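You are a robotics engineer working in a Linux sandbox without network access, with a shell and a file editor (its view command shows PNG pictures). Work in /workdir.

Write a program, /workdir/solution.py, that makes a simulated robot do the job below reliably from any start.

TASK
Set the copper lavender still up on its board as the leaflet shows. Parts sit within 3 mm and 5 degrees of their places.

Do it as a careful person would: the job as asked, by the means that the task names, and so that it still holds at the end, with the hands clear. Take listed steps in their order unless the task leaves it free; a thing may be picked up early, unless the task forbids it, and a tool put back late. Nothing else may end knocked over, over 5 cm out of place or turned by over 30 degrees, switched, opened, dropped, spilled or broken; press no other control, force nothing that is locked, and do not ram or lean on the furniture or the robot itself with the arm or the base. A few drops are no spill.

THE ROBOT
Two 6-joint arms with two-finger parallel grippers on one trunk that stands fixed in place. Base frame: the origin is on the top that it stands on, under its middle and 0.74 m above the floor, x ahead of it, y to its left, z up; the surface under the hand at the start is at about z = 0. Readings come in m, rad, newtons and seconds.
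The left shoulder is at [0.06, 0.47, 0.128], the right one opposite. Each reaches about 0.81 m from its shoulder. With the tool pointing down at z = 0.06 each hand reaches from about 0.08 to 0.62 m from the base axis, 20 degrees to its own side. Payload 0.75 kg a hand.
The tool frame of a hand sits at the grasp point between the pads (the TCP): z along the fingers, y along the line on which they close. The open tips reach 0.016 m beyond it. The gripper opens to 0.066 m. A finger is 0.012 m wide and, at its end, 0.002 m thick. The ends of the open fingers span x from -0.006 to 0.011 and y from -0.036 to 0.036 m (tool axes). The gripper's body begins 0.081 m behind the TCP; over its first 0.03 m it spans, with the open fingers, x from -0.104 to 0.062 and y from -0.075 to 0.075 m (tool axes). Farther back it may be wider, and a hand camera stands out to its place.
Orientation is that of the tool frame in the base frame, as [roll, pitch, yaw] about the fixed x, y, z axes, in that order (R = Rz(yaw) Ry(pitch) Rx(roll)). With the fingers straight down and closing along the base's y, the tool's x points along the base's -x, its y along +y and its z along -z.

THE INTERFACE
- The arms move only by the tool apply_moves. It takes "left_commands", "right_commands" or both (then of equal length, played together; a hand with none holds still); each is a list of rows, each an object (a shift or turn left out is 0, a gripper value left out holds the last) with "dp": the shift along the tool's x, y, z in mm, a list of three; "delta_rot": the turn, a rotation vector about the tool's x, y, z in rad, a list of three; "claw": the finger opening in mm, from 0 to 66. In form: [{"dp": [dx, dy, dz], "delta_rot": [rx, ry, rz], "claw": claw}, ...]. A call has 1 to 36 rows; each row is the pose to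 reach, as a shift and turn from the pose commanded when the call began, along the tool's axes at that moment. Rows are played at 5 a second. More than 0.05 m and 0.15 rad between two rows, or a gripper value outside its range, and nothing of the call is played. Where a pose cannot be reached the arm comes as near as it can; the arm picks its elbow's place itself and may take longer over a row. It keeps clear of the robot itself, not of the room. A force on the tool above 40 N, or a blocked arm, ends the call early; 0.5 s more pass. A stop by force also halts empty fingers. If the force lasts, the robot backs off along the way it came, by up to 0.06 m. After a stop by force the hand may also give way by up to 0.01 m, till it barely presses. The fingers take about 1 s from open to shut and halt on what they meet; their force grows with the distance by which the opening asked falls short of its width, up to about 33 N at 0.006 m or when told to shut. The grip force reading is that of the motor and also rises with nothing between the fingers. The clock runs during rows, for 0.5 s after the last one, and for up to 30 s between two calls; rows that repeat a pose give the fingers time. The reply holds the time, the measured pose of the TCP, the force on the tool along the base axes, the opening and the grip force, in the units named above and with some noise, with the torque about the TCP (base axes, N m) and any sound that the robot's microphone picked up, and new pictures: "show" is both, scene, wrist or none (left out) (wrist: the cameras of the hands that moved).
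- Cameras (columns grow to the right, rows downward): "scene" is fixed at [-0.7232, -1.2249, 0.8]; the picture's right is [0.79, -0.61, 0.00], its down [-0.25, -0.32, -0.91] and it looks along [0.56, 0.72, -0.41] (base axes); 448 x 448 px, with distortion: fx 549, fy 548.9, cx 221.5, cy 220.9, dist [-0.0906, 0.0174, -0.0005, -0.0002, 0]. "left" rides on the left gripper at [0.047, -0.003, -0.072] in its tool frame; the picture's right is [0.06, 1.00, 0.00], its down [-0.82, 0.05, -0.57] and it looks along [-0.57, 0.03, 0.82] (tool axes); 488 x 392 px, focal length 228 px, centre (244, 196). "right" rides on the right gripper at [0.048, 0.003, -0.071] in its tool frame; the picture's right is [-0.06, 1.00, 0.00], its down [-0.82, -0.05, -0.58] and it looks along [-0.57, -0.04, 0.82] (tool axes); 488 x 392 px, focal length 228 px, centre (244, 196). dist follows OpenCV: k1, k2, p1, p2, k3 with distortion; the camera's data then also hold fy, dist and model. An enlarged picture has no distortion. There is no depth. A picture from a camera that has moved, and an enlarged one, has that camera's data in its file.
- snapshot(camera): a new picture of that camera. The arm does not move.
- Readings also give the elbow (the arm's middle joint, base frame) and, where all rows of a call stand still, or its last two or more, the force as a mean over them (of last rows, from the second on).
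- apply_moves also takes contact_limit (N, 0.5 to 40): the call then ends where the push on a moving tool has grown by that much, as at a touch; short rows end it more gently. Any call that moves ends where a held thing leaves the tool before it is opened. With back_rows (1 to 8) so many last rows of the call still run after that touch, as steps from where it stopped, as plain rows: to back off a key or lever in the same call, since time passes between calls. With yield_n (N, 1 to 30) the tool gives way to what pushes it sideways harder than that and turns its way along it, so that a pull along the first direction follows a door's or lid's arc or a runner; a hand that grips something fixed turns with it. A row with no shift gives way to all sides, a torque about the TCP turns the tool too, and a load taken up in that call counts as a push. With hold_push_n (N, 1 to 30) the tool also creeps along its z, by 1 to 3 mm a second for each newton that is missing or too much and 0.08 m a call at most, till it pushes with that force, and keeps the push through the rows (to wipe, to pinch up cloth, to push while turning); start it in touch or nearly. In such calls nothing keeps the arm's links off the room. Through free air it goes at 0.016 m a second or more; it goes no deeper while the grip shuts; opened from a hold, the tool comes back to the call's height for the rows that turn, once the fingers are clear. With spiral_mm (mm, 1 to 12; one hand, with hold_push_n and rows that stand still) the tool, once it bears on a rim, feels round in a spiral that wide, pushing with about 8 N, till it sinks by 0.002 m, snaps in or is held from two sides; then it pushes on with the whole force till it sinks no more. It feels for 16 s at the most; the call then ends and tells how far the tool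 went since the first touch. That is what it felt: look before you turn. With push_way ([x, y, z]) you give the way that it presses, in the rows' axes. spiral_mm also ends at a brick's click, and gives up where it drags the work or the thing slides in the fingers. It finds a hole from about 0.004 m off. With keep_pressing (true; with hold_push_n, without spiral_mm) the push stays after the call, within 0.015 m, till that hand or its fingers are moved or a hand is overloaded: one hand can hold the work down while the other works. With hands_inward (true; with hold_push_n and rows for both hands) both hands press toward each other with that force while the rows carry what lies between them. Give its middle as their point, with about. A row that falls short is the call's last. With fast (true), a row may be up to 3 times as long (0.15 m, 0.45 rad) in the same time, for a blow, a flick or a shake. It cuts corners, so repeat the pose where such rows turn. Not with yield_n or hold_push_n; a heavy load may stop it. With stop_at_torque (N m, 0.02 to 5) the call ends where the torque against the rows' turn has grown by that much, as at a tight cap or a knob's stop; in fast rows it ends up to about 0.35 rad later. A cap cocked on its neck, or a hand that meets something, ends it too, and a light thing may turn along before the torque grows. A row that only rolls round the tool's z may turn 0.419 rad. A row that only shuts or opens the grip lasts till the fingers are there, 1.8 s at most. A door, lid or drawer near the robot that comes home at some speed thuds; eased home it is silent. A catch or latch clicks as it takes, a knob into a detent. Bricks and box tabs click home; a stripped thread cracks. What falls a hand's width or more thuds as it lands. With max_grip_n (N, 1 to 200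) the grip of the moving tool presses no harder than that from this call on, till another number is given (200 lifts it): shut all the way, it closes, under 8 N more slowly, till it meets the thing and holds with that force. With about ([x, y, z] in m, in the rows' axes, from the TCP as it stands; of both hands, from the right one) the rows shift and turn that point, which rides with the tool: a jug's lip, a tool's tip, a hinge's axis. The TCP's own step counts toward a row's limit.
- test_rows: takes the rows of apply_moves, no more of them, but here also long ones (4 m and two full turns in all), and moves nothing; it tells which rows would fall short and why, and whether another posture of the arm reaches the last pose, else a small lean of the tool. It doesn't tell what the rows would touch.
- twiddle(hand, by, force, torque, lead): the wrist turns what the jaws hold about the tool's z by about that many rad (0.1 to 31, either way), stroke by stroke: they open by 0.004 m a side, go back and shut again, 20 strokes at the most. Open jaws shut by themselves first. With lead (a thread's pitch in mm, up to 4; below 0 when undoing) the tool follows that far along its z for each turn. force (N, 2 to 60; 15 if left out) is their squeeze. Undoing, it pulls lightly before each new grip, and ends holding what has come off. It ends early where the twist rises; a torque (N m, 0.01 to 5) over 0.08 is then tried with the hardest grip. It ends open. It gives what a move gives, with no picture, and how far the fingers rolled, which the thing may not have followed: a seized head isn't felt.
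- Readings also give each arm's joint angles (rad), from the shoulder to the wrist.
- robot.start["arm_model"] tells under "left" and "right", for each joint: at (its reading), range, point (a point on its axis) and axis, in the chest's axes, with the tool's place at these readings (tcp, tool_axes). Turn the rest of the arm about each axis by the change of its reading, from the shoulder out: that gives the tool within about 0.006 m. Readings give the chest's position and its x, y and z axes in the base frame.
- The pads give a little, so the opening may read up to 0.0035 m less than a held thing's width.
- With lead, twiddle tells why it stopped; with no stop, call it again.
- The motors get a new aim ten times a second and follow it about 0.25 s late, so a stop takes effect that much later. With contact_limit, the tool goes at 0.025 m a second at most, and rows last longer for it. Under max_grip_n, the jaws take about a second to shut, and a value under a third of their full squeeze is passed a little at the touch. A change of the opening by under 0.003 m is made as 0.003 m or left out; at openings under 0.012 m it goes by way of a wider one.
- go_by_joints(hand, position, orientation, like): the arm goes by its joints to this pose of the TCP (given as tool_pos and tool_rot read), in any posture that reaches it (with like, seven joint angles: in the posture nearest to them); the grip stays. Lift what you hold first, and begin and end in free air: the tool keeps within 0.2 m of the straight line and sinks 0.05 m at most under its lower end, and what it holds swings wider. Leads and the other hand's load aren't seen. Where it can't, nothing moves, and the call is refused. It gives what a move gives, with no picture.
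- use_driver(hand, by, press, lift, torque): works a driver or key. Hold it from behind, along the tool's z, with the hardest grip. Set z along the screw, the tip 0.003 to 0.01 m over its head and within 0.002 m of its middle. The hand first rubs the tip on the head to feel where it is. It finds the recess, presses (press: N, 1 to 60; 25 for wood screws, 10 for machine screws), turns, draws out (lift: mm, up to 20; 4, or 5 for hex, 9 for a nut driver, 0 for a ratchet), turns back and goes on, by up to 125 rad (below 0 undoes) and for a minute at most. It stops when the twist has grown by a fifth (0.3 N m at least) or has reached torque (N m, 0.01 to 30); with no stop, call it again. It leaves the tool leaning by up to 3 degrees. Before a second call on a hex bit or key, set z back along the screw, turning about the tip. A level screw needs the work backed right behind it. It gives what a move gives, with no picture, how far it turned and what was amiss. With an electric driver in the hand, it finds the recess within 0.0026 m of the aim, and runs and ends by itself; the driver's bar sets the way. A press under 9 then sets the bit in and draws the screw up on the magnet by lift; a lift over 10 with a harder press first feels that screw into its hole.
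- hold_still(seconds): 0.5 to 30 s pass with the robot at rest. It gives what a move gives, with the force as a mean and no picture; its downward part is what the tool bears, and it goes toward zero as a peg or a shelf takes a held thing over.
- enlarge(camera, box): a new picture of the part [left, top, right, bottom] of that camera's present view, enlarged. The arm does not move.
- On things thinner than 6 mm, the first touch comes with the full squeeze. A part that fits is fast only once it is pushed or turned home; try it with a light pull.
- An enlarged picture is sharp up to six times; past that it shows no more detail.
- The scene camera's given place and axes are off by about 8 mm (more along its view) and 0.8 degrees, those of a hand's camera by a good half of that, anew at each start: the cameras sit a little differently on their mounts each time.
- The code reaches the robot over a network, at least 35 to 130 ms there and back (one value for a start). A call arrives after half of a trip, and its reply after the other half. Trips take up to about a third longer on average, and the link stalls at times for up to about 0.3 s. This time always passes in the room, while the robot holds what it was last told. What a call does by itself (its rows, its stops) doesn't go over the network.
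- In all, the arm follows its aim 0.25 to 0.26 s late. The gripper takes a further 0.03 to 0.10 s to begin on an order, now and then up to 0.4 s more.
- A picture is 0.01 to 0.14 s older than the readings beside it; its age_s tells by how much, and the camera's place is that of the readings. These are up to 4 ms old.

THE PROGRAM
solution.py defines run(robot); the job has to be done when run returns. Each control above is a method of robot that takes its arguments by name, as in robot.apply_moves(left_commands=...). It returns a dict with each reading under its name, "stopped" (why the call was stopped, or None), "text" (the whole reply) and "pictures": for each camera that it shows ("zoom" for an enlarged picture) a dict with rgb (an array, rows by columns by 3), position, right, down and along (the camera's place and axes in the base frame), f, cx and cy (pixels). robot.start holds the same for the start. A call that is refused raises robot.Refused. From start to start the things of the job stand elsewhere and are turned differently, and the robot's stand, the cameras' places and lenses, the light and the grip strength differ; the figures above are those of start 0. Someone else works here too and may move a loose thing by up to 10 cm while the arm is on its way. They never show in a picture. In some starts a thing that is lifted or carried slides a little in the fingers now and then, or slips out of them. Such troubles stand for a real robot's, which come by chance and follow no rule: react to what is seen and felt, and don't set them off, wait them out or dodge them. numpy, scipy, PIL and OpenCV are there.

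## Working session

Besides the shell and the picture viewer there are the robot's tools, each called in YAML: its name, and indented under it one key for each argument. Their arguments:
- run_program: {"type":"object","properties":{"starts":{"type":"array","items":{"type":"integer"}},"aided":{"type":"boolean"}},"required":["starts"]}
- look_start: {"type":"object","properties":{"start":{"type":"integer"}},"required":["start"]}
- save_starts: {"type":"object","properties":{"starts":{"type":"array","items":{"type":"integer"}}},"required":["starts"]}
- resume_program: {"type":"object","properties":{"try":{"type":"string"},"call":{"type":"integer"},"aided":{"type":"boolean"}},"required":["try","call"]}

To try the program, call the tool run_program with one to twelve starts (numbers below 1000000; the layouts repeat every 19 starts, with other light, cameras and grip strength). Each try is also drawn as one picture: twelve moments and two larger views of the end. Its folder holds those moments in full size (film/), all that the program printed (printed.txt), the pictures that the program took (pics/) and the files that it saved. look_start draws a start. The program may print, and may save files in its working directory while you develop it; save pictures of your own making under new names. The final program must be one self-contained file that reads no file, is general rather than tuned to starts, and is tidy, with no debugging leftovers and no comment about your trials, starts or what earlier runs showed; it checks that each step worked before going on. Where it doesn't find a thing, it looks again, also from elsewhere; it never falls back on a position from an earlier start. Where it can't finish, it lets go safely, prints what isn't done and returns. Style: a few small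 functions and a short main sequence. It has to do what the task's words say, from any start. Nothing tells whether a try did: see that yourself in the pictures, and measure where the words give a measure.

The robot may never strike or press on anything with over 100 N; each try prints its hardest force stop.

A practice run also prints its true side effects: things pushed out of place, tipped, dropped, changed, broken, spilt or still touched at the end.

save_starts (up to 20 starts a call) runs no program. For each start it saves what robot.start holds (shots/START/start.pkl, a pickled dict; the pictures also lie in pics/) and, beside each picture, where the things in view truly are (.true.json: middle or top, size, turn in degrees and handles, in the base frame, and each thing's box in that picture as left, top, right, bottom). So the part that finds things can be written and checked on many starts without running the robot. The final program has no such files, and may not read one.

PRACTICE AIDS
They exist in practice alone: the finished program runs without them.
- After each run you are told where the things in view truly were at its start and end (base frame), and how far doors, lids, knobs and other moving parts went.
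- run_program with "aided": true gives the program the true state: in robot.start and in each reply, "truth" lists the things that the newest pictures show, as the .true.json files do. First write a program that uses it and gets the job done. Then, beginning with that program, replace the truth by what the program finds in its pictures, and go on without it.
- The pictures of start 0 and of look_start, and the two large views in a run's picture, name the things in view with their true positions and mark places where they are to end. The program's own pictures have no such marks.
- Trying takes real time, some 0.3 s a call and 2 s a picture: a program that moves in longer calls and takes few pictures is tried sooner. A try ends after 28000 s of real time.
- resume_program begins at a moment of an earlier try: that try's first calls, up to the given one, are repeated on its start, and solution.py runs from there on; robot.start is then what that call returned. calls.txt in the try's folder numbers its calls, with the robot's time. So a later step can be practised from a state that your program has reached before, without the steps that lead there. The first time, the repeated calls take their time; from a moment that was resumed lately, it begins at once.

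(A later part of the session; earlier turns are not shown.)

run_program:
  starts: [38,40,43,44,45,46,47,48,49,50]
  aided: true

```text
start 38: the program ran to its end; ended at 648 s after 328 calls; force stops 0; side effects: none; picture: runs/018_start38/film.png
truly, at the start (base frame, m): spirit burner middle [0.15, 0.131, 0.016], turned -56.0 degrees; iron stove ring middle [0.139, 0.24, 0.024], turned 81.0 degrees; copper boiler middle [0.385, 0.163, 0.032], turned -178.0 degrees; copper column middle [0.221, 0.362, 0.025], turned -93.0 degrees; lavender sieve middle [0.386, -0.001, 0.017], turned -153.0 degrees; copper onion head middle [0.438, 0.325, 0.031], turned -102.0 degrees; blue glass flask middle [0.144, -0.172, 0.02], turned -168.0 degrees; copper cooler middle [0.036, -0.297, 0.046], turned 45.0 degrees; swan neck pipe middle [0.422, -0.245, 0.077], turned -83.0 degrees; pipe holder middle [0.422, -0.245, 0.045], turned -83.0 degrees; leaflet middle [0.599, 0.025, 0.133], turned -89.0 degrees
truly, at the end (base frame, m): iron stove ring middle [0.27, 0.044, 0.038], turned 81.0 degrees; copper boiler middle [0.271, 0.044, 0.085], turned 161.0 degrees; copper column middle [0.271, 0.044, 0.134], turned -123.0 degrees; copper onion head middle [0.271, 0.044, 0.182], turned -137.0 degrees; blue glass flask middle [0.27, -0.166, 0.034], turned -147.0 degrees; copper cooler middle [0.27, -0.116, 0.108], turned -90.0 degrees; swan neck pipe middle [0.422, -0.245, 0.077], turned -83.0 degrees; pipe holder middle [0.422, -0.245, 0.045], turned -83.0 degrees
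the cooler is not where it should be
the cooler is not where it was
 thing)
    ~~~~~~^^^^^^^^^^^^^^
  File "solution.py", line 1226, in g
    try: r = f(*a, **k)
             ~^^^^^^^^^
  File "solution.py", line 1041, in search
    raise Trouble(f'the {thing.name} was not found')
<run_path>.Trouble: the cooler was not found

real s 571 cpu 32 calls 328

start 40: the program ran to its end; ended at 643 s after 330 calls; force stops 0; side effects: none; picture: runs/018_start40/film.png
truly, at the start (base frame, m): spirit burner middle [0.124, -0.054, 0.016], turned 117.0 degrees; iron stove ring middle [0.205, 0.239, 0.024], turned 22.0 degrees; copper boiler middle [0.16, 0.104, 0.032], turned 69.0 degrees; copper column middle [0.311, 0.32, 0.025], turned -95.0 degrees; lavender sieve middle [0.365, 0.236, 0.017], turned -137.0 degrees; copper onion head middle [0.415, 0.473, 0.031], turned -152.0 degrees; blue glass flask middle [0.124, -0.178, 0.02], turned -105.0 degrees; copper cooler middle [0.574, -0.277, 0.046], turned -36.0 degrees; swan neck pipe middle [0.373, -0.35, 0.077], turned -105.0 degrees; pipe holder middle [0.373, -0.35, 0.045], turned -105.0 degrees; leaflet middle [0.535, 0.08, 0.133], turned -87.0 degrees
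truly, at the end (base frame, m): spirit burner middle [0.27, 0.094, 0.03], turned 136.0 degrees; iron stove ring middle [0.27, 0.094, 0.038], turned 14.0 degrees; copper boiler middle [0.271, 0.094, 0.085], turned 89.0 degrees; copper column middle [0.271, 0.094, 0.134], turned -124.0 degrees; copper onion head middle [0.271, 0.095, 0.182], turned 149.0 degrees; blue glass flask middle [0.27, -0.117, 0.034], turned -95.0 degrees; copper cooler middle [0.271, -0.065, 0.108], turned -89.0 degrees; swan neck pipe middle [0.271, 0.025, 0.201], turned -90.0 degrees; pipe holder middle [0.373, -0.35, 0.045], turned -105.0 degrees
real s 587 cpu 32 calls 330

start 43: the program ran to its end; ended at 191 s after 121 calls; force stops 0; side effects: ls burner is still touched; picture: runs/018_start43/film.png
truly, at the start (base frame, m): spirit burner middle [0.224, 0.34, 0.016], turned 82.0 degrees; iron stove ring middle [0.125, 0.065, 0.024], turned 178.0 degrees; copper boiler middle [0.518, 0.08, 0.032], turned 115.0 degrees; copper column middle [0.34, 0.26, 0.025], turned 99.0 degrees; lavender sieve middle [0.366, 0.38, 0.017], turned -54.0 degrees; copper onion head middle [0.549, 0.333, 0.031], turned 93.0 degrees; blue glass flask middle [0.203, -0.052, 0.02], turned -45.0 degrees; copper cooler middle [0.272, -0.253, 0.046], turned -103.0 degrees; swan neck pipe middle [0.455, -0.292, 0.077], turned -107.0 degrees; pipe holder middle [0.455, -0.292, 0.045], turned -107.0 degrees; leaflet middle [0.704, -0.099, 0.133], turned -88.0 degrees
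truly, at the end (base frame, m): spirit burner middle [0.37, 0.045, 0.032], turned 70.0 degrees; iron stove ring middle [0.125, 0.065, 0.024], turned 178.0 degrees; copper boiler middle [0.518, 0.08, 0.032], turned 115.0 degrees; copper column middle [0.34, 0.26, 0.025], turned 99.0 degrees; copper onion head middle [0.549, 0.333, 0.031], turned 93.0 degrees; blue glass flask middle [0.203, -0.052, 0.02], turned -45.0 degrees; copper cooler middle [0.272, -0.253, 0.046], turned -103.0 degrees; swan neck pipe middle [0.455, -0.292, 0.077], turned -107.0 degrees; pipe holder middle [0.455, -0.292, 0.045], turned -107.0 degrees; leaflet middle [0.704, -0.099, 0.133], turned -88.0 degrees
^^^^^^^^^
  File "solution.py", line 1226, in g
    try: r = f(*a, **k)
             ~^^^^^^^^^
  File "solution.py", line 1131, in place
    raise Trouble(f'the {thing.name} does not go into its seat')
<run_path>.Trouble: the burner does not go into its seat

real s 215 cpu 15 calls 121

start 44: the program ran to its end; ended at 682 s after 344 calls; force stops 0; side effects: none; picture: runs/018_start44/film.png
truly, at the start (base frame, m): spirit burner middle [0.106, 0.217, 0.016], turned -103.0 degrees; iron stove ring middle [0.169, 0.338, 0.024], turned -34.0 degrees; copper boiler middle [0.106, 0.077, 0.032], turned 83.0 degrees; copper column middle [0.408, 0.056, 0.025], turned -135.0 degrees; lavender sieve middle [0.385, 0.255, 0.017], turned 178.0 degrees; copper onion head middle [0.229, 0.179, 0.031], turned -138.0 degrees; blue glass flask middle [0.116, -0.183, 0.02], turned -20.0 degrees; copper cooler middle [0.425, -0.105, 0.046], turned 65.0 degrees; swan neck pipe middle [0.273, -0.386, 0.077], turned -97.0 degrees; pipe holder middle [0.273, -0.386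, 0.045], turned -97.0 degrees; leaflet middle [0.613, -0.041, 0.133], turned -90.0 degrees
truly, at the end (base frame, m): spirit burner middle [0.27, 0.044, 0.03], turned -86.0 degrees; iron stove ring middle [0.27, 0.045, 0.038], turned -51.0 degrees; copper boiler middle [0.271, 0.045, 0.085], turned 102.0 degrees; copper column middle [0.27, 0.045, 0.134], turned -110.0 degrees; copper onion head middle [0.269, 0.045, 0.182], turned -157.0 degrees; blue glass flask middle [0.27, -0.167, 0.034], turned -9.0 degrees; copper cooler middle [0.269, -0.115, 0.108], turned -90.0 degrees; swan neck pipe middle [0.269, -0.025, 0.201], turned -90.0 degrees; pipe holder middle [0.273, -0.385, 0.045], turned -98.0 degrees
the column is not where it was
real s 652 cpu 34 calls 344

start 45: the program ran to its end; ended at 651 s after 329 calls; force stops 0; side effects: none; picture: runs/018_start45/film.png
truly, at the start (base frame, m): spirit burner middle [0.299, 0.313, 0.016], turned -69.0 degrees; iron stove ring middle [0.225, 0.009, 0.024], turned 111.0 degrees; copper boiler middle [0.094, 0.276, 0.032], turned 152.0 degrees; copper column middle [0.216, 0.152, 0.025], turned 47.0 degrees; lavender sieve middle [0.534, 0.152, 0.017], turned 39.0 degrees; copper onion head middle [0.437, 0.28, 0.031], turned -39.0 degrees; blue glass flask middle [0.325, -0.36, 0.02], turned 25.0 degrees; copper cooler middle [0.274, -0.175, 0.046], turned -73.0 degrees; swan neck pipe middle [0.512, -0.301, 0.077], turned -105.0 degrees; pipe holder middle [0.512, -0.301, 0.045], turned -105.0 degrees; leaflet middle [0.704, -0.127, 0.133], turned -87.0 degrees
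truly, at the end (base frame, m): spirit burner middle [0.37, 0.044, 0.03], turned -89.0 degrees; iron stove ring middle [0.37, 0.044, 0.038], turned 129.0 degrees; copper boiler middle [0.371, 0.044, 0.085], turned -179.0 degrees; copper column middle [0.371, 0.044, 0.134], turned 52.0 degrees; copper onion head middle [0.371, 0.045, 0.182], turned -60.0 degrees; blue glass flask middle [0.37, -0.166, 0.034], turned 105.0 degrees; copper cooler middle [0.37, -0.115, 0.108], turned -90.0 degrees; swan neck pipe middle [0.37, -0.024, 0.201], turned -91.0 degrees; pipe holder middle [0.512, -0.3, 0.045], turned -104.0 degrees
real s 617 cpu 32 calls 329

start 46: the program ran to its end; ended at 676 s after 346 calls; force stops 0; side effects: none; picture: runs/018_start46/film.png
truly, at the start (base frame, m): spirit burner middle [0.286, 0.396, 0.016], turned 161.0 degrees; iron stove ring middle [0.143, 0.298, 0.024], turned 86.0 degrees; copper boiler middle [0.376, 0.212, 0.032], turned 149.0 degrees; copper column middle [0.178, 0.17, 0.025], turned 21.0 degrees; lavender sieve middle [0.448, 0.352, 0.017], turned -50.0 degrees; copper onion head middle [0.441, -0.095, 0.031], turned -163.0 degrees; blue glass flask middle [0.105, -0.016, 0.02], turned -161.0 degrees; copper cooler middle [0.126, -0.195, 0.046], turned 179.0 degrees; swan neck pipe middle [0.309, -0.381, 0.077], turned -89.0 degrees; leaflet middle [0.643, -0.133, 0.133], turned -88.0 degrees; pipe holder middle [0.309, -0.381, 0.045], turned -89.0 degrees
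truly, at the end (base frame, m): iron stove ring middle [0.321, 0.045, 0.038], turned 85.0 degrees; copper boiler middle [0.32, 0.045, 0.085], turned 129.0 degrees; copper column middle [0.32, 0.045, 0.134], turned 30.0 degrees; copper onion head middle [0.32, 0.046, 0.182], turned -162.0 degrees; blue glass flask middle [0.32, -0.167, 0.034], turned -100.0 degrees; copper cooler middle [0.32, -0.115, 0.108], turned -90.0 degrees; swan neck pipe middle [0.32, -0.024, 0.201], turned -90.0 degrees; pipe holder middle [0.309, -0.381, 0.045], turned -89.0 degrees
real s 640 cpu 35 calls 346

start 47: the program ran to its end; ended at 707 s after 360 calls; force stops 0; side effects: none; picture: runs/018_start47/film.png
truly, at the start (base frame, m): spirit burner middle [0.274, 0.255, 0.016], turned 25.0 degrees; iron stove ring middle [0.039, 0.229, 0.024], turned 170.0 degrees; copper boiler middle [0.434, 0.196, 0.032], turned -59.0 degrees; copper column middle [0.458, 0.365, 0.025], turned -96.0 degrees; lavender sieve middle [0.447, 0.018, 0.017], turned -25.0 degrees; copper onion head middle [0.151, 0.331, 0.031], turned 68.0 degrees; blue glass flask middle [0.161, -0.158, 0.02], turned -165.0 degrees; copper cooler middle [0.265, -0.387, 0.046], turned 23.0 degrees; swan neck pipe middle [0.408, -0.328, 0.077], turned -105.0 degrees; pipe holder middle [0.408, -0.328, 0.045], turned -105.0 degrees; leaflet middle [0.634, 0.007, 0.133], turned -86.0 degrees
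truly, at the end (base frame, m): spirit burner middle [0.321, 0.094, 0.03], turned 14.0 degrees; iron stove ring middle [0.321, 0.094, 0.038], turned -149.0 degrees; copper boiler middle [0.321, 0.094, 0.085], turned -69.0 degrees; copper column middle [0.321, 0.094, 0.134], turned -136.0 degrees; copper onion head middle [0.32, 0.095, 0.182], turned 80.0 degrees; blue glass flask middle [0.32, -0.117, 0.034], turned -145.0 degrees; copper cooler middle [0.32, -0.066, 0.108], turned -91.0 degrees; swan neck pipe middle [0.32, 0.025, 0.201], turned -90.0 degrees; pipe holder middle [0.405, -0.327, 0.045], turned -105.0 degrees
real s 725 cpu 35 calls 360

start 48: the program ran to its end; ended at 746 s after 411 calls; force stops 0; side effects: ls neck is still touched; picture: runs/018_start48/film.png
truly, at the start (base frame, m): spirit burner middle [0.421, 0.444, 0.016], turned 66.0 degrees; iron stove ring middle [0.199, 0.272, 0.024], turned -107.0 degrees; copper boiler middle [0.48, 0.019, 0.032], turned -86.0 degrees; copper column middle [0.34, 0.36, 0.025], turned -151.0 degrees; lavender sieve middle [0.251, 0.161, 0.017], turned -58.0 degrees; copper onion head middle [0.51, 0.369, 0.031], turned -173.0 degrees; blue glass flask middle [0.213, -0.095, 0.02], turned 157.0 degrees; copper cooler middle [0.344, -0.314, 0.046], turned -14.0 degrees; swan neck pipe middle [0.484, -0.271, 0.077], turned -89.0 degrees; pipe holder middle [0.484, -0.271, 0.045], turned -89.0 degrees; leaflet middle [0.669, -0.042, 0.133], turned -97.0 degrees
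truly, at the end (base frame, m): spirit burner middle [0.37, 0.145, 0.03], turned 17.0 degrees; iron stove ring middle [0.37, 0.145, 0.038], turned -97.0 degrees; copper boiler middle [0.37, 0.144, 0.085], turned -115.0 degrees; copper column middle [0.371, 0.144, 0.134], turned 180.0 degrees; copper onion head middle [0.371, 0.145, 0.182], turned 147.0 degrees; blue glass flask middle [0.369, -0.067, 0.034], turned -168.0 degrees; copper cooler middle [0.37, -0.015, 0.108], turned -90.0 degrees; swan neck pipe middle [0.376, 0.075, 0.213], turned -93.0 degrees; leaflet middle [0.669, -0.042, 0.133], turned -97.0 degrees; pipe holder middle [0.483, -0.271, 0.045], turned -89.0 degrees
the left arm was stopped: stopped in row 14 (left hand): the held thing left the tool; the commanded pose is now the measured one
the flask is not where it was
^^^^^^^^^^^
  File "solution.py", line 1226, in g
    try: r = f(*a, **k)
             ~^^^^^^^^^
  File "solution.py", line 1131, in place
    raise Trouble(f'the {thing.name} does not go into its seat')
<run_path>.Trouble: the pipe does not go into its seat

real s 775 cpu 40 calls 411

start 49: the program ran to its end; ended at 685 s after 380 calls; force stops 0; side effects: ls neck is still touched; picture: runs/018_start49/film.png
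truly, at the start (base frame, m): spirit burner middle [0.503, 0.026, 0.016], turned 49.0 degrees; iron stove ring middle [0.23, 0.221, 0.024], turned 36.0 degrees; copper boiler middle [0.247, 0.071, 0.032], turned -127.0 degrees; copper column middle [0.532, 0.273, 0.025], turned -142.0 degrees; lavender sieve middle [0.506, -0.081, 0.017], turned 80.0 degrees; copper onion head middle [0.421, 0.158, 0.031], turned 100.0 degrees; blue glass flask middle [0.538, -0.413, 0.02], turned -139.0 degrees; copper cooler middle [0.221, -0.193, 0.046], turned 173.0 degrees; swan neck pipe middle [0.383, -0.408, 0.077], turned -62.0 degrees; pipe holder middle [0.383, -0.408, 0.045], turned -62.0 degrees; leaflet middle [0.704, -0.057, 0.133], turned -89.0 degrees
truly, at the end (base frame, m): spirit burner middle [0.369, -0.006, 0.03], turned 30.0 degrees; iron stove ring middle [0.37, -0.005, 0.038], turned 8.0 degrees; copper boiler middle [0.37, -0.004, 0.085], turned -135.0 degrees; copper column middle [0.369, -0.005, 0.134], turned 180.0 degrees; copper onion head middle [0.368, -0.005, 0.182], turned 84.0 degrees; blue glass flask middle [0.371, -0.217, 0.034], turned -58.0 degrees; copper cooler middle [0.37, -0.165, 0.108], turned -90.0 degrees; swan neck pipe middle [0.369, -0.075, 0.201], turned -89.0 degrees; leaflet middle [0.704, -0.057, 0.133], turned -89.0 degrees; pipe holder middle [0.383, -0.408, 0.045], turned -62.0 degrees
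^^^^^^^^^^^
  File "solution.py", line 1226, in g
    try: r = f(*a, **k)
             ~^^^^^^^^^
  File "solution.py", line 1131, in place
    raise Trouble(f'the {thing.name} does not go into its seat')
<run_path>.Trouble: the pipe does not go into its seat

real s 773 cpu 39 calls 380

start 50: the program ran to its end; ended at 657 s after 348 calls; force stops 0; side effects: none; picture: runs/018_start50/film.png
truly, at the start (base frame, m): spirit burner middle [0.225, 0.282, 0.016], turned 4.0 degrees; iron stove ring middle [0.097, 0.164, 0.024], turned 80.0 degrees; copper boiler middle [0.517, 0.097, 0.032], turned 39.0 degrees; copper column middle [0.366, 0.268, 0.025], turned -83.0 degrees; lavender sieve middle [0.594, 0.261, 0.017], turned -95.0 degrees; copper onion head middle [0.189, 0.014, 0.031], turned -12.0 degrees; blue glass flask middle [0.244, -0.26, 0.02], turned -168.0 degrees; copper cooler middle [0.192, -0.104, 0.046], turned 33.0 degrees; swan neck pipe middle [0.49, -0.395, 0.077], turned -120.0 degrees; pipe holder middle [0.49, -0.395, 0.045], turned -120.0 degrees; leaflet middle [0.714, -0.094, 0.133], turned -91.0 degrees
truly, at the end (base frame, m): spirit burner middle [0.369, 0.044, 0.03], turned 3.0 degrees; iron stove ring middle [0.371, 0.045, 0.038], turned 110.0 degrees; copper boiler middle [0.371, 0.045, 0.085], turned 29.0 degrees; copper column middle [0.37, 0.045, 0.134], turned -102.0 degrees; copper onion head middle [0.37, 0.046, 0.182], turned 8.0 degrees; blue glass flask middle [0.371, -0.167, 0.034], turned -128.0 degrees; copper cooler middle [0.37, -0.115, 0.108], turned -90.0 degrees; swan neck pipe middle [0.37, -0.024, 0.201], turned -90.0 degrees; pipe holder middle [0.489, -0.393, 0.045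], turned -120.0 degrees
real s 662 cpu 37 calls 348
```

```bash
cd /workdir; grep -H "TRUTH\|STOP\|!!" runs/018_*/log.txt | cut -c10-210 | grep -v "TRUTH.*-> \[[23][0-9][0-9]\.* .* \(30\|38\|85\|134\|136\|182\|34\|108\|201\)\.*\]" | head -60
```

```text
start38/log.txt:268   !! place Missing('the cooler is not where it should be')
start38/log.txt:270   TRUTH cooler [ 270. -113.  141.] -> [ 270. -116.  108.] -90.0 {'tilt': 0, 'foot_top_z': [0.061, 0.154]}
start38/log.txt:283   !! pick Missing('the cooler is not where it was')
start38/log.txt:328   !! search Trouble('the cooler was not found')
start43/log.txt:121   !! place Trouble('the burner does not go into its seat')
start44/log.txt:141   TRUTH column [408.  56.  25.] -> [444.   9.  25.] -131.0 {'tilt': 0, 'foot_top_z': [0.0, 0.05]}
start44/log.txt:143   TRUTH column [445.   9.  25.] -> [456.  -5.  25.] -131.0 {'tilt': 0, 'foot_top_z': [0.0, 0.05]}
start44/log.txt:143   !! pick Missing('the column is not where it was')
start47/log.txt:309   TRUTH holder [ 408. -328.   45.] -> [ 405. -327.   45.] -105.0 {'tilt': 0, 'foot_top_z': [0.0, 0.089]}
start47/log.txt:323   TRUTH cooler [320. -65. 108.] -> [319. -63. 110.] -91.0 {'tilt': 3, 'foot_top_z': [0.061, 0.159]}
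start48/log.txt:50   STOP stopped in row 14 (left hand): the held thing left the tool; the commanded pose is now the measured one [400.48 258.64  93.21] [array([397.89, 260.23,  69.22])]
start48/log.txt:50   !! place Missing('the left arm was stopped: stopped in row 14 (left hand): the held thing left the tool; the commanded pose is now the measured one')
start48/log.txt:120   TRUTH flask [213. -95.  20.] -> [ 195. -191.   20.] 163.0 {'tilt': 0, 'foot_top_z': [0.0, 0.039]}
start48/log.txt:236   !! pick Missing('the flask is not where it was')
start48/log.txt:411   !! place Trouble('the pipe does not go into its seat')
start49/log.txt:314   TRUTH head [369.  -5. 182.] -> [368.  -8. 183.] 83.0 {'tilt': 2, 'foot_top_z': [0.15, 0.216]}
start49/log.txt:380   !! place Trouble('the pipe does not go into its seat')
start50/log.txt:278   TRUTH cooler [ 371. -116.  111.] -> [ 370. -116.  108.] -90.0 {'tilt': 0, 'foot_top_z': [0.061, 0.154]}
```

```bash
cd /workdir && f(){ awk -v a=$2 -v b=$3 '$1>=a && $1<=b' runs/018_start$1/log.txt | cut -c1-200 | grep -v "let_go\|look_out\|plan_move\|check_seated"; echo; }; f 38 250 272; f 43 49 82; f 48 330 372; f 49 300 345
```

```text
251   fit flask 0.97 at [ 273.26 -168.7    14.2 ] d [ 0.   -0.25 -0.36] [0.1 0.1 0. ]
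251   misfit flask [1.08 0.2  0.76] [-0.05  1.08]
251   plan 0.1 right tilt 0
251 pick  cooler right 
255   fit cooler 0.97 at [  20.67 -310.79    0.  ] d [-0.95  2.49  0.  ] [-0.  -0.  -0.4]
257   reach 2 [ 2.   0.9 -0.4] [0.3 0.2 0.4] turn [ 0.7  0.3 -0.5]
258   fit cooler 0.96 at [  20.65 -310.83    0.01] d [-0.05 -0.02  0.01] [-0.  -0.   0.1]
259   reach 1 [ 0.6  0.2 -0.1] turn [ 0.6  0.7 -0.3]
260   fit cooler 0.95 at [  20.78 -310.9     0.02] d [ 0.05 -0.14  0.01] [-0. -0.  0.]
262   width 16.9
262 place  cooler 
265   post [ 400.39  117.8   160.83 -119.65   34.84    0.03]
268   fit cooler 0.57 at [272.29 -96.83 106.51] d [ 0.09 -0.02 -0.04] [ 0. -0.  0.]
268   !! place Missing('the cooler is not where it should be')
270   TRUTH cooler [ 270. -113.  141.] -> [ 270. -116.  108.] -90.0 {'tilt': 0, 'foot_top_z': [0.061, 0.154]}
271 search  cooler

49   width 42.6
49 place  burner 
51   post [ 172.81 -100.04  109.36   36.58   35.99   -0.3 ]
54   fit burner 0.9 at [374.69  41.5   50.86] d [ 1.13 -0.91  3.78] [ 0.6 -0.2 -0. ]
55   reach 1 [-0.9 -1.7  0.6] turn [ 0.5 -0.1  0. ]
57   fit burner 0.93 at [373.    44.91  27.77] d [-0.39  1.03 -0.54] [0.2 0.1 0.2]
60   reach 3 [-1.7  1.5 -4.1] [ 0.2 -1.4  2.9] [0.4 0.1 1.2] turn [ 0.7 -0.2 -0.1]
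60   misfit burner [ 0.38 10.18  0.71] [0.38 0.07]
63   fit burner 0.93 at [374.45  44.71  16.5 ] d [-0.33 -0.45  0.  ] [-0.4  0.1 -0. ]
63   misfit burner [0.91 2.5  0.19] [ 0.48 -0.78]
64   misfit burner [0.94 2.49 0.24] [ 0.49 -0.8 ]
65   misfit burner [1.06 2.48 0.56] [ 0.57 -0.89]
68   fit burner 0.93 at [374.58  44.49  16.67] d [-0.06 -0.01  0.13] [-0.2 -0.  -0. ]
68   misfit burner [1.07 2.67 0.99] [ 0.6  -0.89]
69   misfit burner [1.03 2.76 1.28] [ 0.56 -0.87]
70   misfit burner [1.05 2.75 1.33] [ 0.57 -0.88]
73   fit burner 0.94 at [374.7   44.45  16.67] d [0.06 0.01 0.01] [0.1 0.2 0. ]
73   misfit burner [1.04 2.67 1.31] [ 0.6  -0.85]
74   misfit burner [0.96 2.67 1.47] [ 0.56 -0.79]
75   misfit burner [0.91 2.75 1.87] [ 0.44 -0.8 ]
77   reach 1 [-0.1 -1.   0.1] turn [ 0.3 -0.3 -0.3]
79   fit burner 0.96 at [374.66  44.43  28.16] d [0.33 0.28 0.03] [ 0.4 -0.4  0. ]
80   reach 1 [0.  0.3 0.7] turn [ 0.4 -0.3  0.1]
80   misfit burner [0.34 9.74 0.53] [0.05 0.34]

331   fit pipe 0.96 at [371.58  73.66 140.84] d [-1.92 -2.73 -0.49] [-1.7  1.1  0.6]
337   reach 6 [ 0.6 -0.1 -4.2] [ 0.5 -0.5  3. ] [-0.8 -0.1  0.9] [-1.   0.2 -0. ] [-0.1  1.   3.8] [ 0.3  0.4 -0.3] turn [-0.  -0.4  0.2]
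337   misfit pipe [ 0.52 14.74  0.44] [0.29 0.43]
341   fit pipe 0.89 at [376.17  73.19 135.31] d [2.31 0.89 0.24] [ 0.5 -1.4 -0.2]
341   misfit pipe [ 1.5  11.05  1.05] [1.15 0.96]
342   misfit pipe [ 1.3  10.86  1.12] [0.83 1.  ]
343   misfit pipe [ 1.18 10.44  1.04] [-1.13 -0.31]
347   fit pipe 0.88 at [373.79  72.1  135.04] d [-0.27  0.01  0.53] [-0.  -0.2 -0. ]
347   misfit pipe [ 1.25 10.79  0.95] [-1.23 -0.17]
348   misfit pipe [ 1.32 10.58  0.97] [-1.23 -0.48]
349   misfit pipe [ 2.09 10.27  0.92] [-1.32 -1.62]
353   fit pipe 0.87 at [374.11  71.22 134.42] d [-0.24 -0.09 -0.2 ] [ 0.1  0.  -0.2]
353   misfit pipe [ 1.46 10.17  1.06] [-0.93 -1.12]
354   misfit pipe [ 0.55 10.07  1.08] [-0.46 -0.31]
355   misfit pipe [ 1.43 10.4   1.25] [1.15 0.84]
357   reach 1 [-0.1 -0.8  4.1] turn [-0.  -0.2 -0.1]
360   fit pipe 0.89 at [372.85  71.62 148.43] d [ 0.05 -1.79  0.25] [-1.   0.1  0.2]
362   reach 2 [ 0.8 -1.   1.3] [0.  0.5 0.2] turn [-0.1 -0.1 -0.1]
362   misfit pipe [ 0.55 15.2   0.19] [0.03 0.55]
366   fit pipe 0.88 at [374.09  74.99 135.89] d [ 1.7  -1.14  0.98] [-0.6 -1.5  0.2]
366   misfit pipe [ 2.72 11.64  0.33] [-0.98  2.54]
367   misfit pipe [ 3.13 11.73  0.29] [-2.27  2.16]
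368   misfit pipe [ 3.22 11.63  0.38] [-2.39  2.16]
372   fit pipe 0.91 at [371.87  72.06 134.84] d [ 2.63 -0.67 -0.95] [-0.5 -0.4  0. ]
372   misfit pipe [ 3.22 10.6   0.92] [-3.2  -0.41]

302   fit pipe 0.97 at [367.15 -66.43 171.4 ] d [-9.08  1.46  1.01] [0.5 4.2 0.4]
304   reach 2 [ 1.4  1.3 -4.5] [ 0.6  0.2 -3.5] turn [-0.3 -0.6 -0.2]
307   fit pipe 0.98 at [369.78 -76.82 145.1 ] d [4.58 3.89 4.83] [ 2.4 -4.4 -1.3]
313   reach 6 [ 1.2 -0.4 -1. ] [-1.  -0.9  1.3] [1.2 1.  3.4] [ 0.3 -0.5 -1.4] [-0.6 -0.5 -0.9] [0.2 0.1 2.4] turn [ 0.2 -0.3  0. ]
313   misfit pipe [ 0.22 17.4   0.36] [0.18 0.12]
314   TRUTH head [369.  -5. 182.] -> [368.  -8. 183.] 83.0 {'tilt': 2, 'foot_top_z': [0.15, 0.216]}
317   fit pipe 0.97 at [366.44 -77.89 132.79] d [9.68 1.41 0.26] [ 0.8 -5.4 -0.4]
317   misfit pipe [5.67 8.68 4.59] [ 1.08 -5.57]
318   misfit pipe [5.38 8.58 4.54] [ 1.27 -5.23]
319   misfit pipe [5.38 8.58 4.54] [ 1.27 -5.23]
323   fit pipe 0.97 at [366.09 -77.4  132.58] d [ 0.39  0.01 -0.25] [-0.1 -0.1 -0. ]
323   misfit pipe [5.14 8.5  4.67] [ 0.69 -5.09]
324   misfit pipe [4.83 8.3  4.75] [ 0.5 -4.8]
325   misfit pipe [4.45 8.19 4.83] [ 0.41 -4.44]
329   fit pipe 0.96 at [365.68 -75.8  131.83] d [ 1.09 -0.17 -0.41] [ 0.  -0.3 -0. ]
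329   misfit pipe [3.55 7.78 5.06] [ 0.23 -3.54]
330   misfit pipe [2.31 7.46 4.92] [ 1.92 -1.3 ]
331   misfit pipe [2.9  7.36 4.73] [ 2.89 -0.29]
333   reach 1 [-0.2 -0.2 -3.8] turn [-0.1 -0.6 -0.4]
336   fit pipe 0.96 at [367.55 -75.79 141.23] d [2.96 1.59 0.93] [ 0.9 -1.1 -0.1]
337   reach 1 [ 0.2 -0.4 -0.2] turn [ 0.1 -0.9 -0.3]
337   misfit pipe [ 0.47 14.76  0.95] [ 0.21 -0.42]
341   fit pipe 0.91 at [364.43 -71.16 136.42] d [ 2.8  -1.63  0.67] [-0.8 -2.   0.5]
341   misfit pipe [ 1.5  12.39  0.93] [-1.04  1.08]
342   misfit pipe [2.22 8.3  1.07] [-2.13  0.64]
343   misfit pipe [2.27 8.22 0.99] [-2.14  0.76]
```

```bash
cd /workdir && cat > dev/ov.py <<'E'
import sys,cv2,glob,numpy as np
# ov.py scale RUN:call ...
s=float(sys.argv[1]); ims=[]
for a in sys.argv[2:]:
    d,n=a.split(':'); fs=glob.glob(f'/workdir/runs/{d}/ov/{int(n):03d}_*'); import os; ims.append(cv2.imread(max(fs,key=os.path.getmtime)))
w=max(i.shape[1] for i in ims); o=np.vstack([cv2.copyMakeBorder(i,0,0,0,w-i.shape[1],0) for i in ims])
cv2.imwrite('/workdir/view/a.png',cv2.resize(o,None,fx=s,fy=s,interpolation=cv2.INTER_AREA))
E
python dev/ov.py .62 018_start38:268 018_start43:63 018_start48:341 018_start49:317; grep -A14 "plan_move  pipe" runs/018_start4[89]/log.txt | cut -c20-170
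```

```text
g.txt:308 plan_move  pipe  
g.txt-308   plan 3.0 right tilt 50
g.txt-308 pick  pipe right 
g.txt-312   fit pipe 0.86 at [ 485.6  -273.72   -0.11] d [-2.61 -1.8  -0.06] [ 0.1 -0.   0.8]
g.txt-313   reach 1 [-0.3  0.   0.3] turn [-0.2  0.1  0.4]
g.txt-314   fit pipe 0.91 at [ 485.49 -274.42   -0.11] d [ 0.69 -0.12  0.  ] [ 0.  0. -0.]
g.txt-317   reach 3 [-0.6  1.2 -0.6] [-0.9  1.2 -0.1] [ 0.1 -0.3 -0.6] turn [-0.6  0.1  0. ]
g.txt-318   fit pipe 0.97 at [ 485.33 -275.13   -0.09] d [ 0.71 -0.17  0.02] [ 0.  0. -0.]
g.txt-320   width 11.3
g.txt-320 place  pipe 
g.txt-321 look_out  left   
g.txt-322   post [257.25 124.02 237.45 -24.24  35.39   0.26]
g.txt-326   fit board,burner,ring,boiler,column,head,flask,cooler 0.71 at [374.27   2.73  61.89] d [0.01 0.01 0.  ] [0. 0. 0.]
g.txt-326   fit pipe 1.0 at [373.56  71.37 172.9 ] d [ 0.28 -4.02  2.54] [-2.1  0.9  1. ]
g.txt-328   reach 2 [-0.5 -0.9 -9.1] [-0.5  0.1 -2.9] turn [-0.5 -0.6 -0.1]

g.txt:286 plan_move  pipe  
g.txt-286   plan 0.6 right tilt 15
g.txt-286 pick  pipe right 
g.txt-290   fit pipe 0.85 at [ 382.   -406.71   -0.14] d [ 1.16 -0.18 -0.15] [ 0.  -0.   0.1]
g.txt-291   reach 1 [0.1 1.  0.9] turn [-0.4  0.2 -0.2]
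g.txt-292   fit pipe 0.81 at [ 382.09 -405.98   -0.23] d [-0.61  0.43 -0.09] [-0.   0.   0.1]
g.txt-293   reach 1 [0.  0.1 0.1] turn [-0.5 -0.   0.1]
g.txt-294   fit pipe 0.88 at [ 382.01 -406.15   -0.19] d [ 0.11 -0.16  0.04] [-0.  0. -0.]
g.txt-296   width 9.4
g.txt-296 place  pipe 
g.txt-297 look_out  left   
g.txt-298   post [260.16   1.31 240.84 -36.13  35.83   0.2 ]
g.txt-302   fit pipe 0.97 at [367.15 -66.43 171.4 ] d [-9.08  1.46  1.01] [0.5 4.2 0.4]
g.txt-304   reach 2 [ 1.4  1.3 -4.5] [ 0.6  0.2 -3.5] turn [-0.3 -0.6 -0.2]
g.txt-307   fit pipe 0.98 at [369.78 -76.82 145.1 ] d [4.58 3.89 4.83] [ 2.4 -4.4 -1.3]
```

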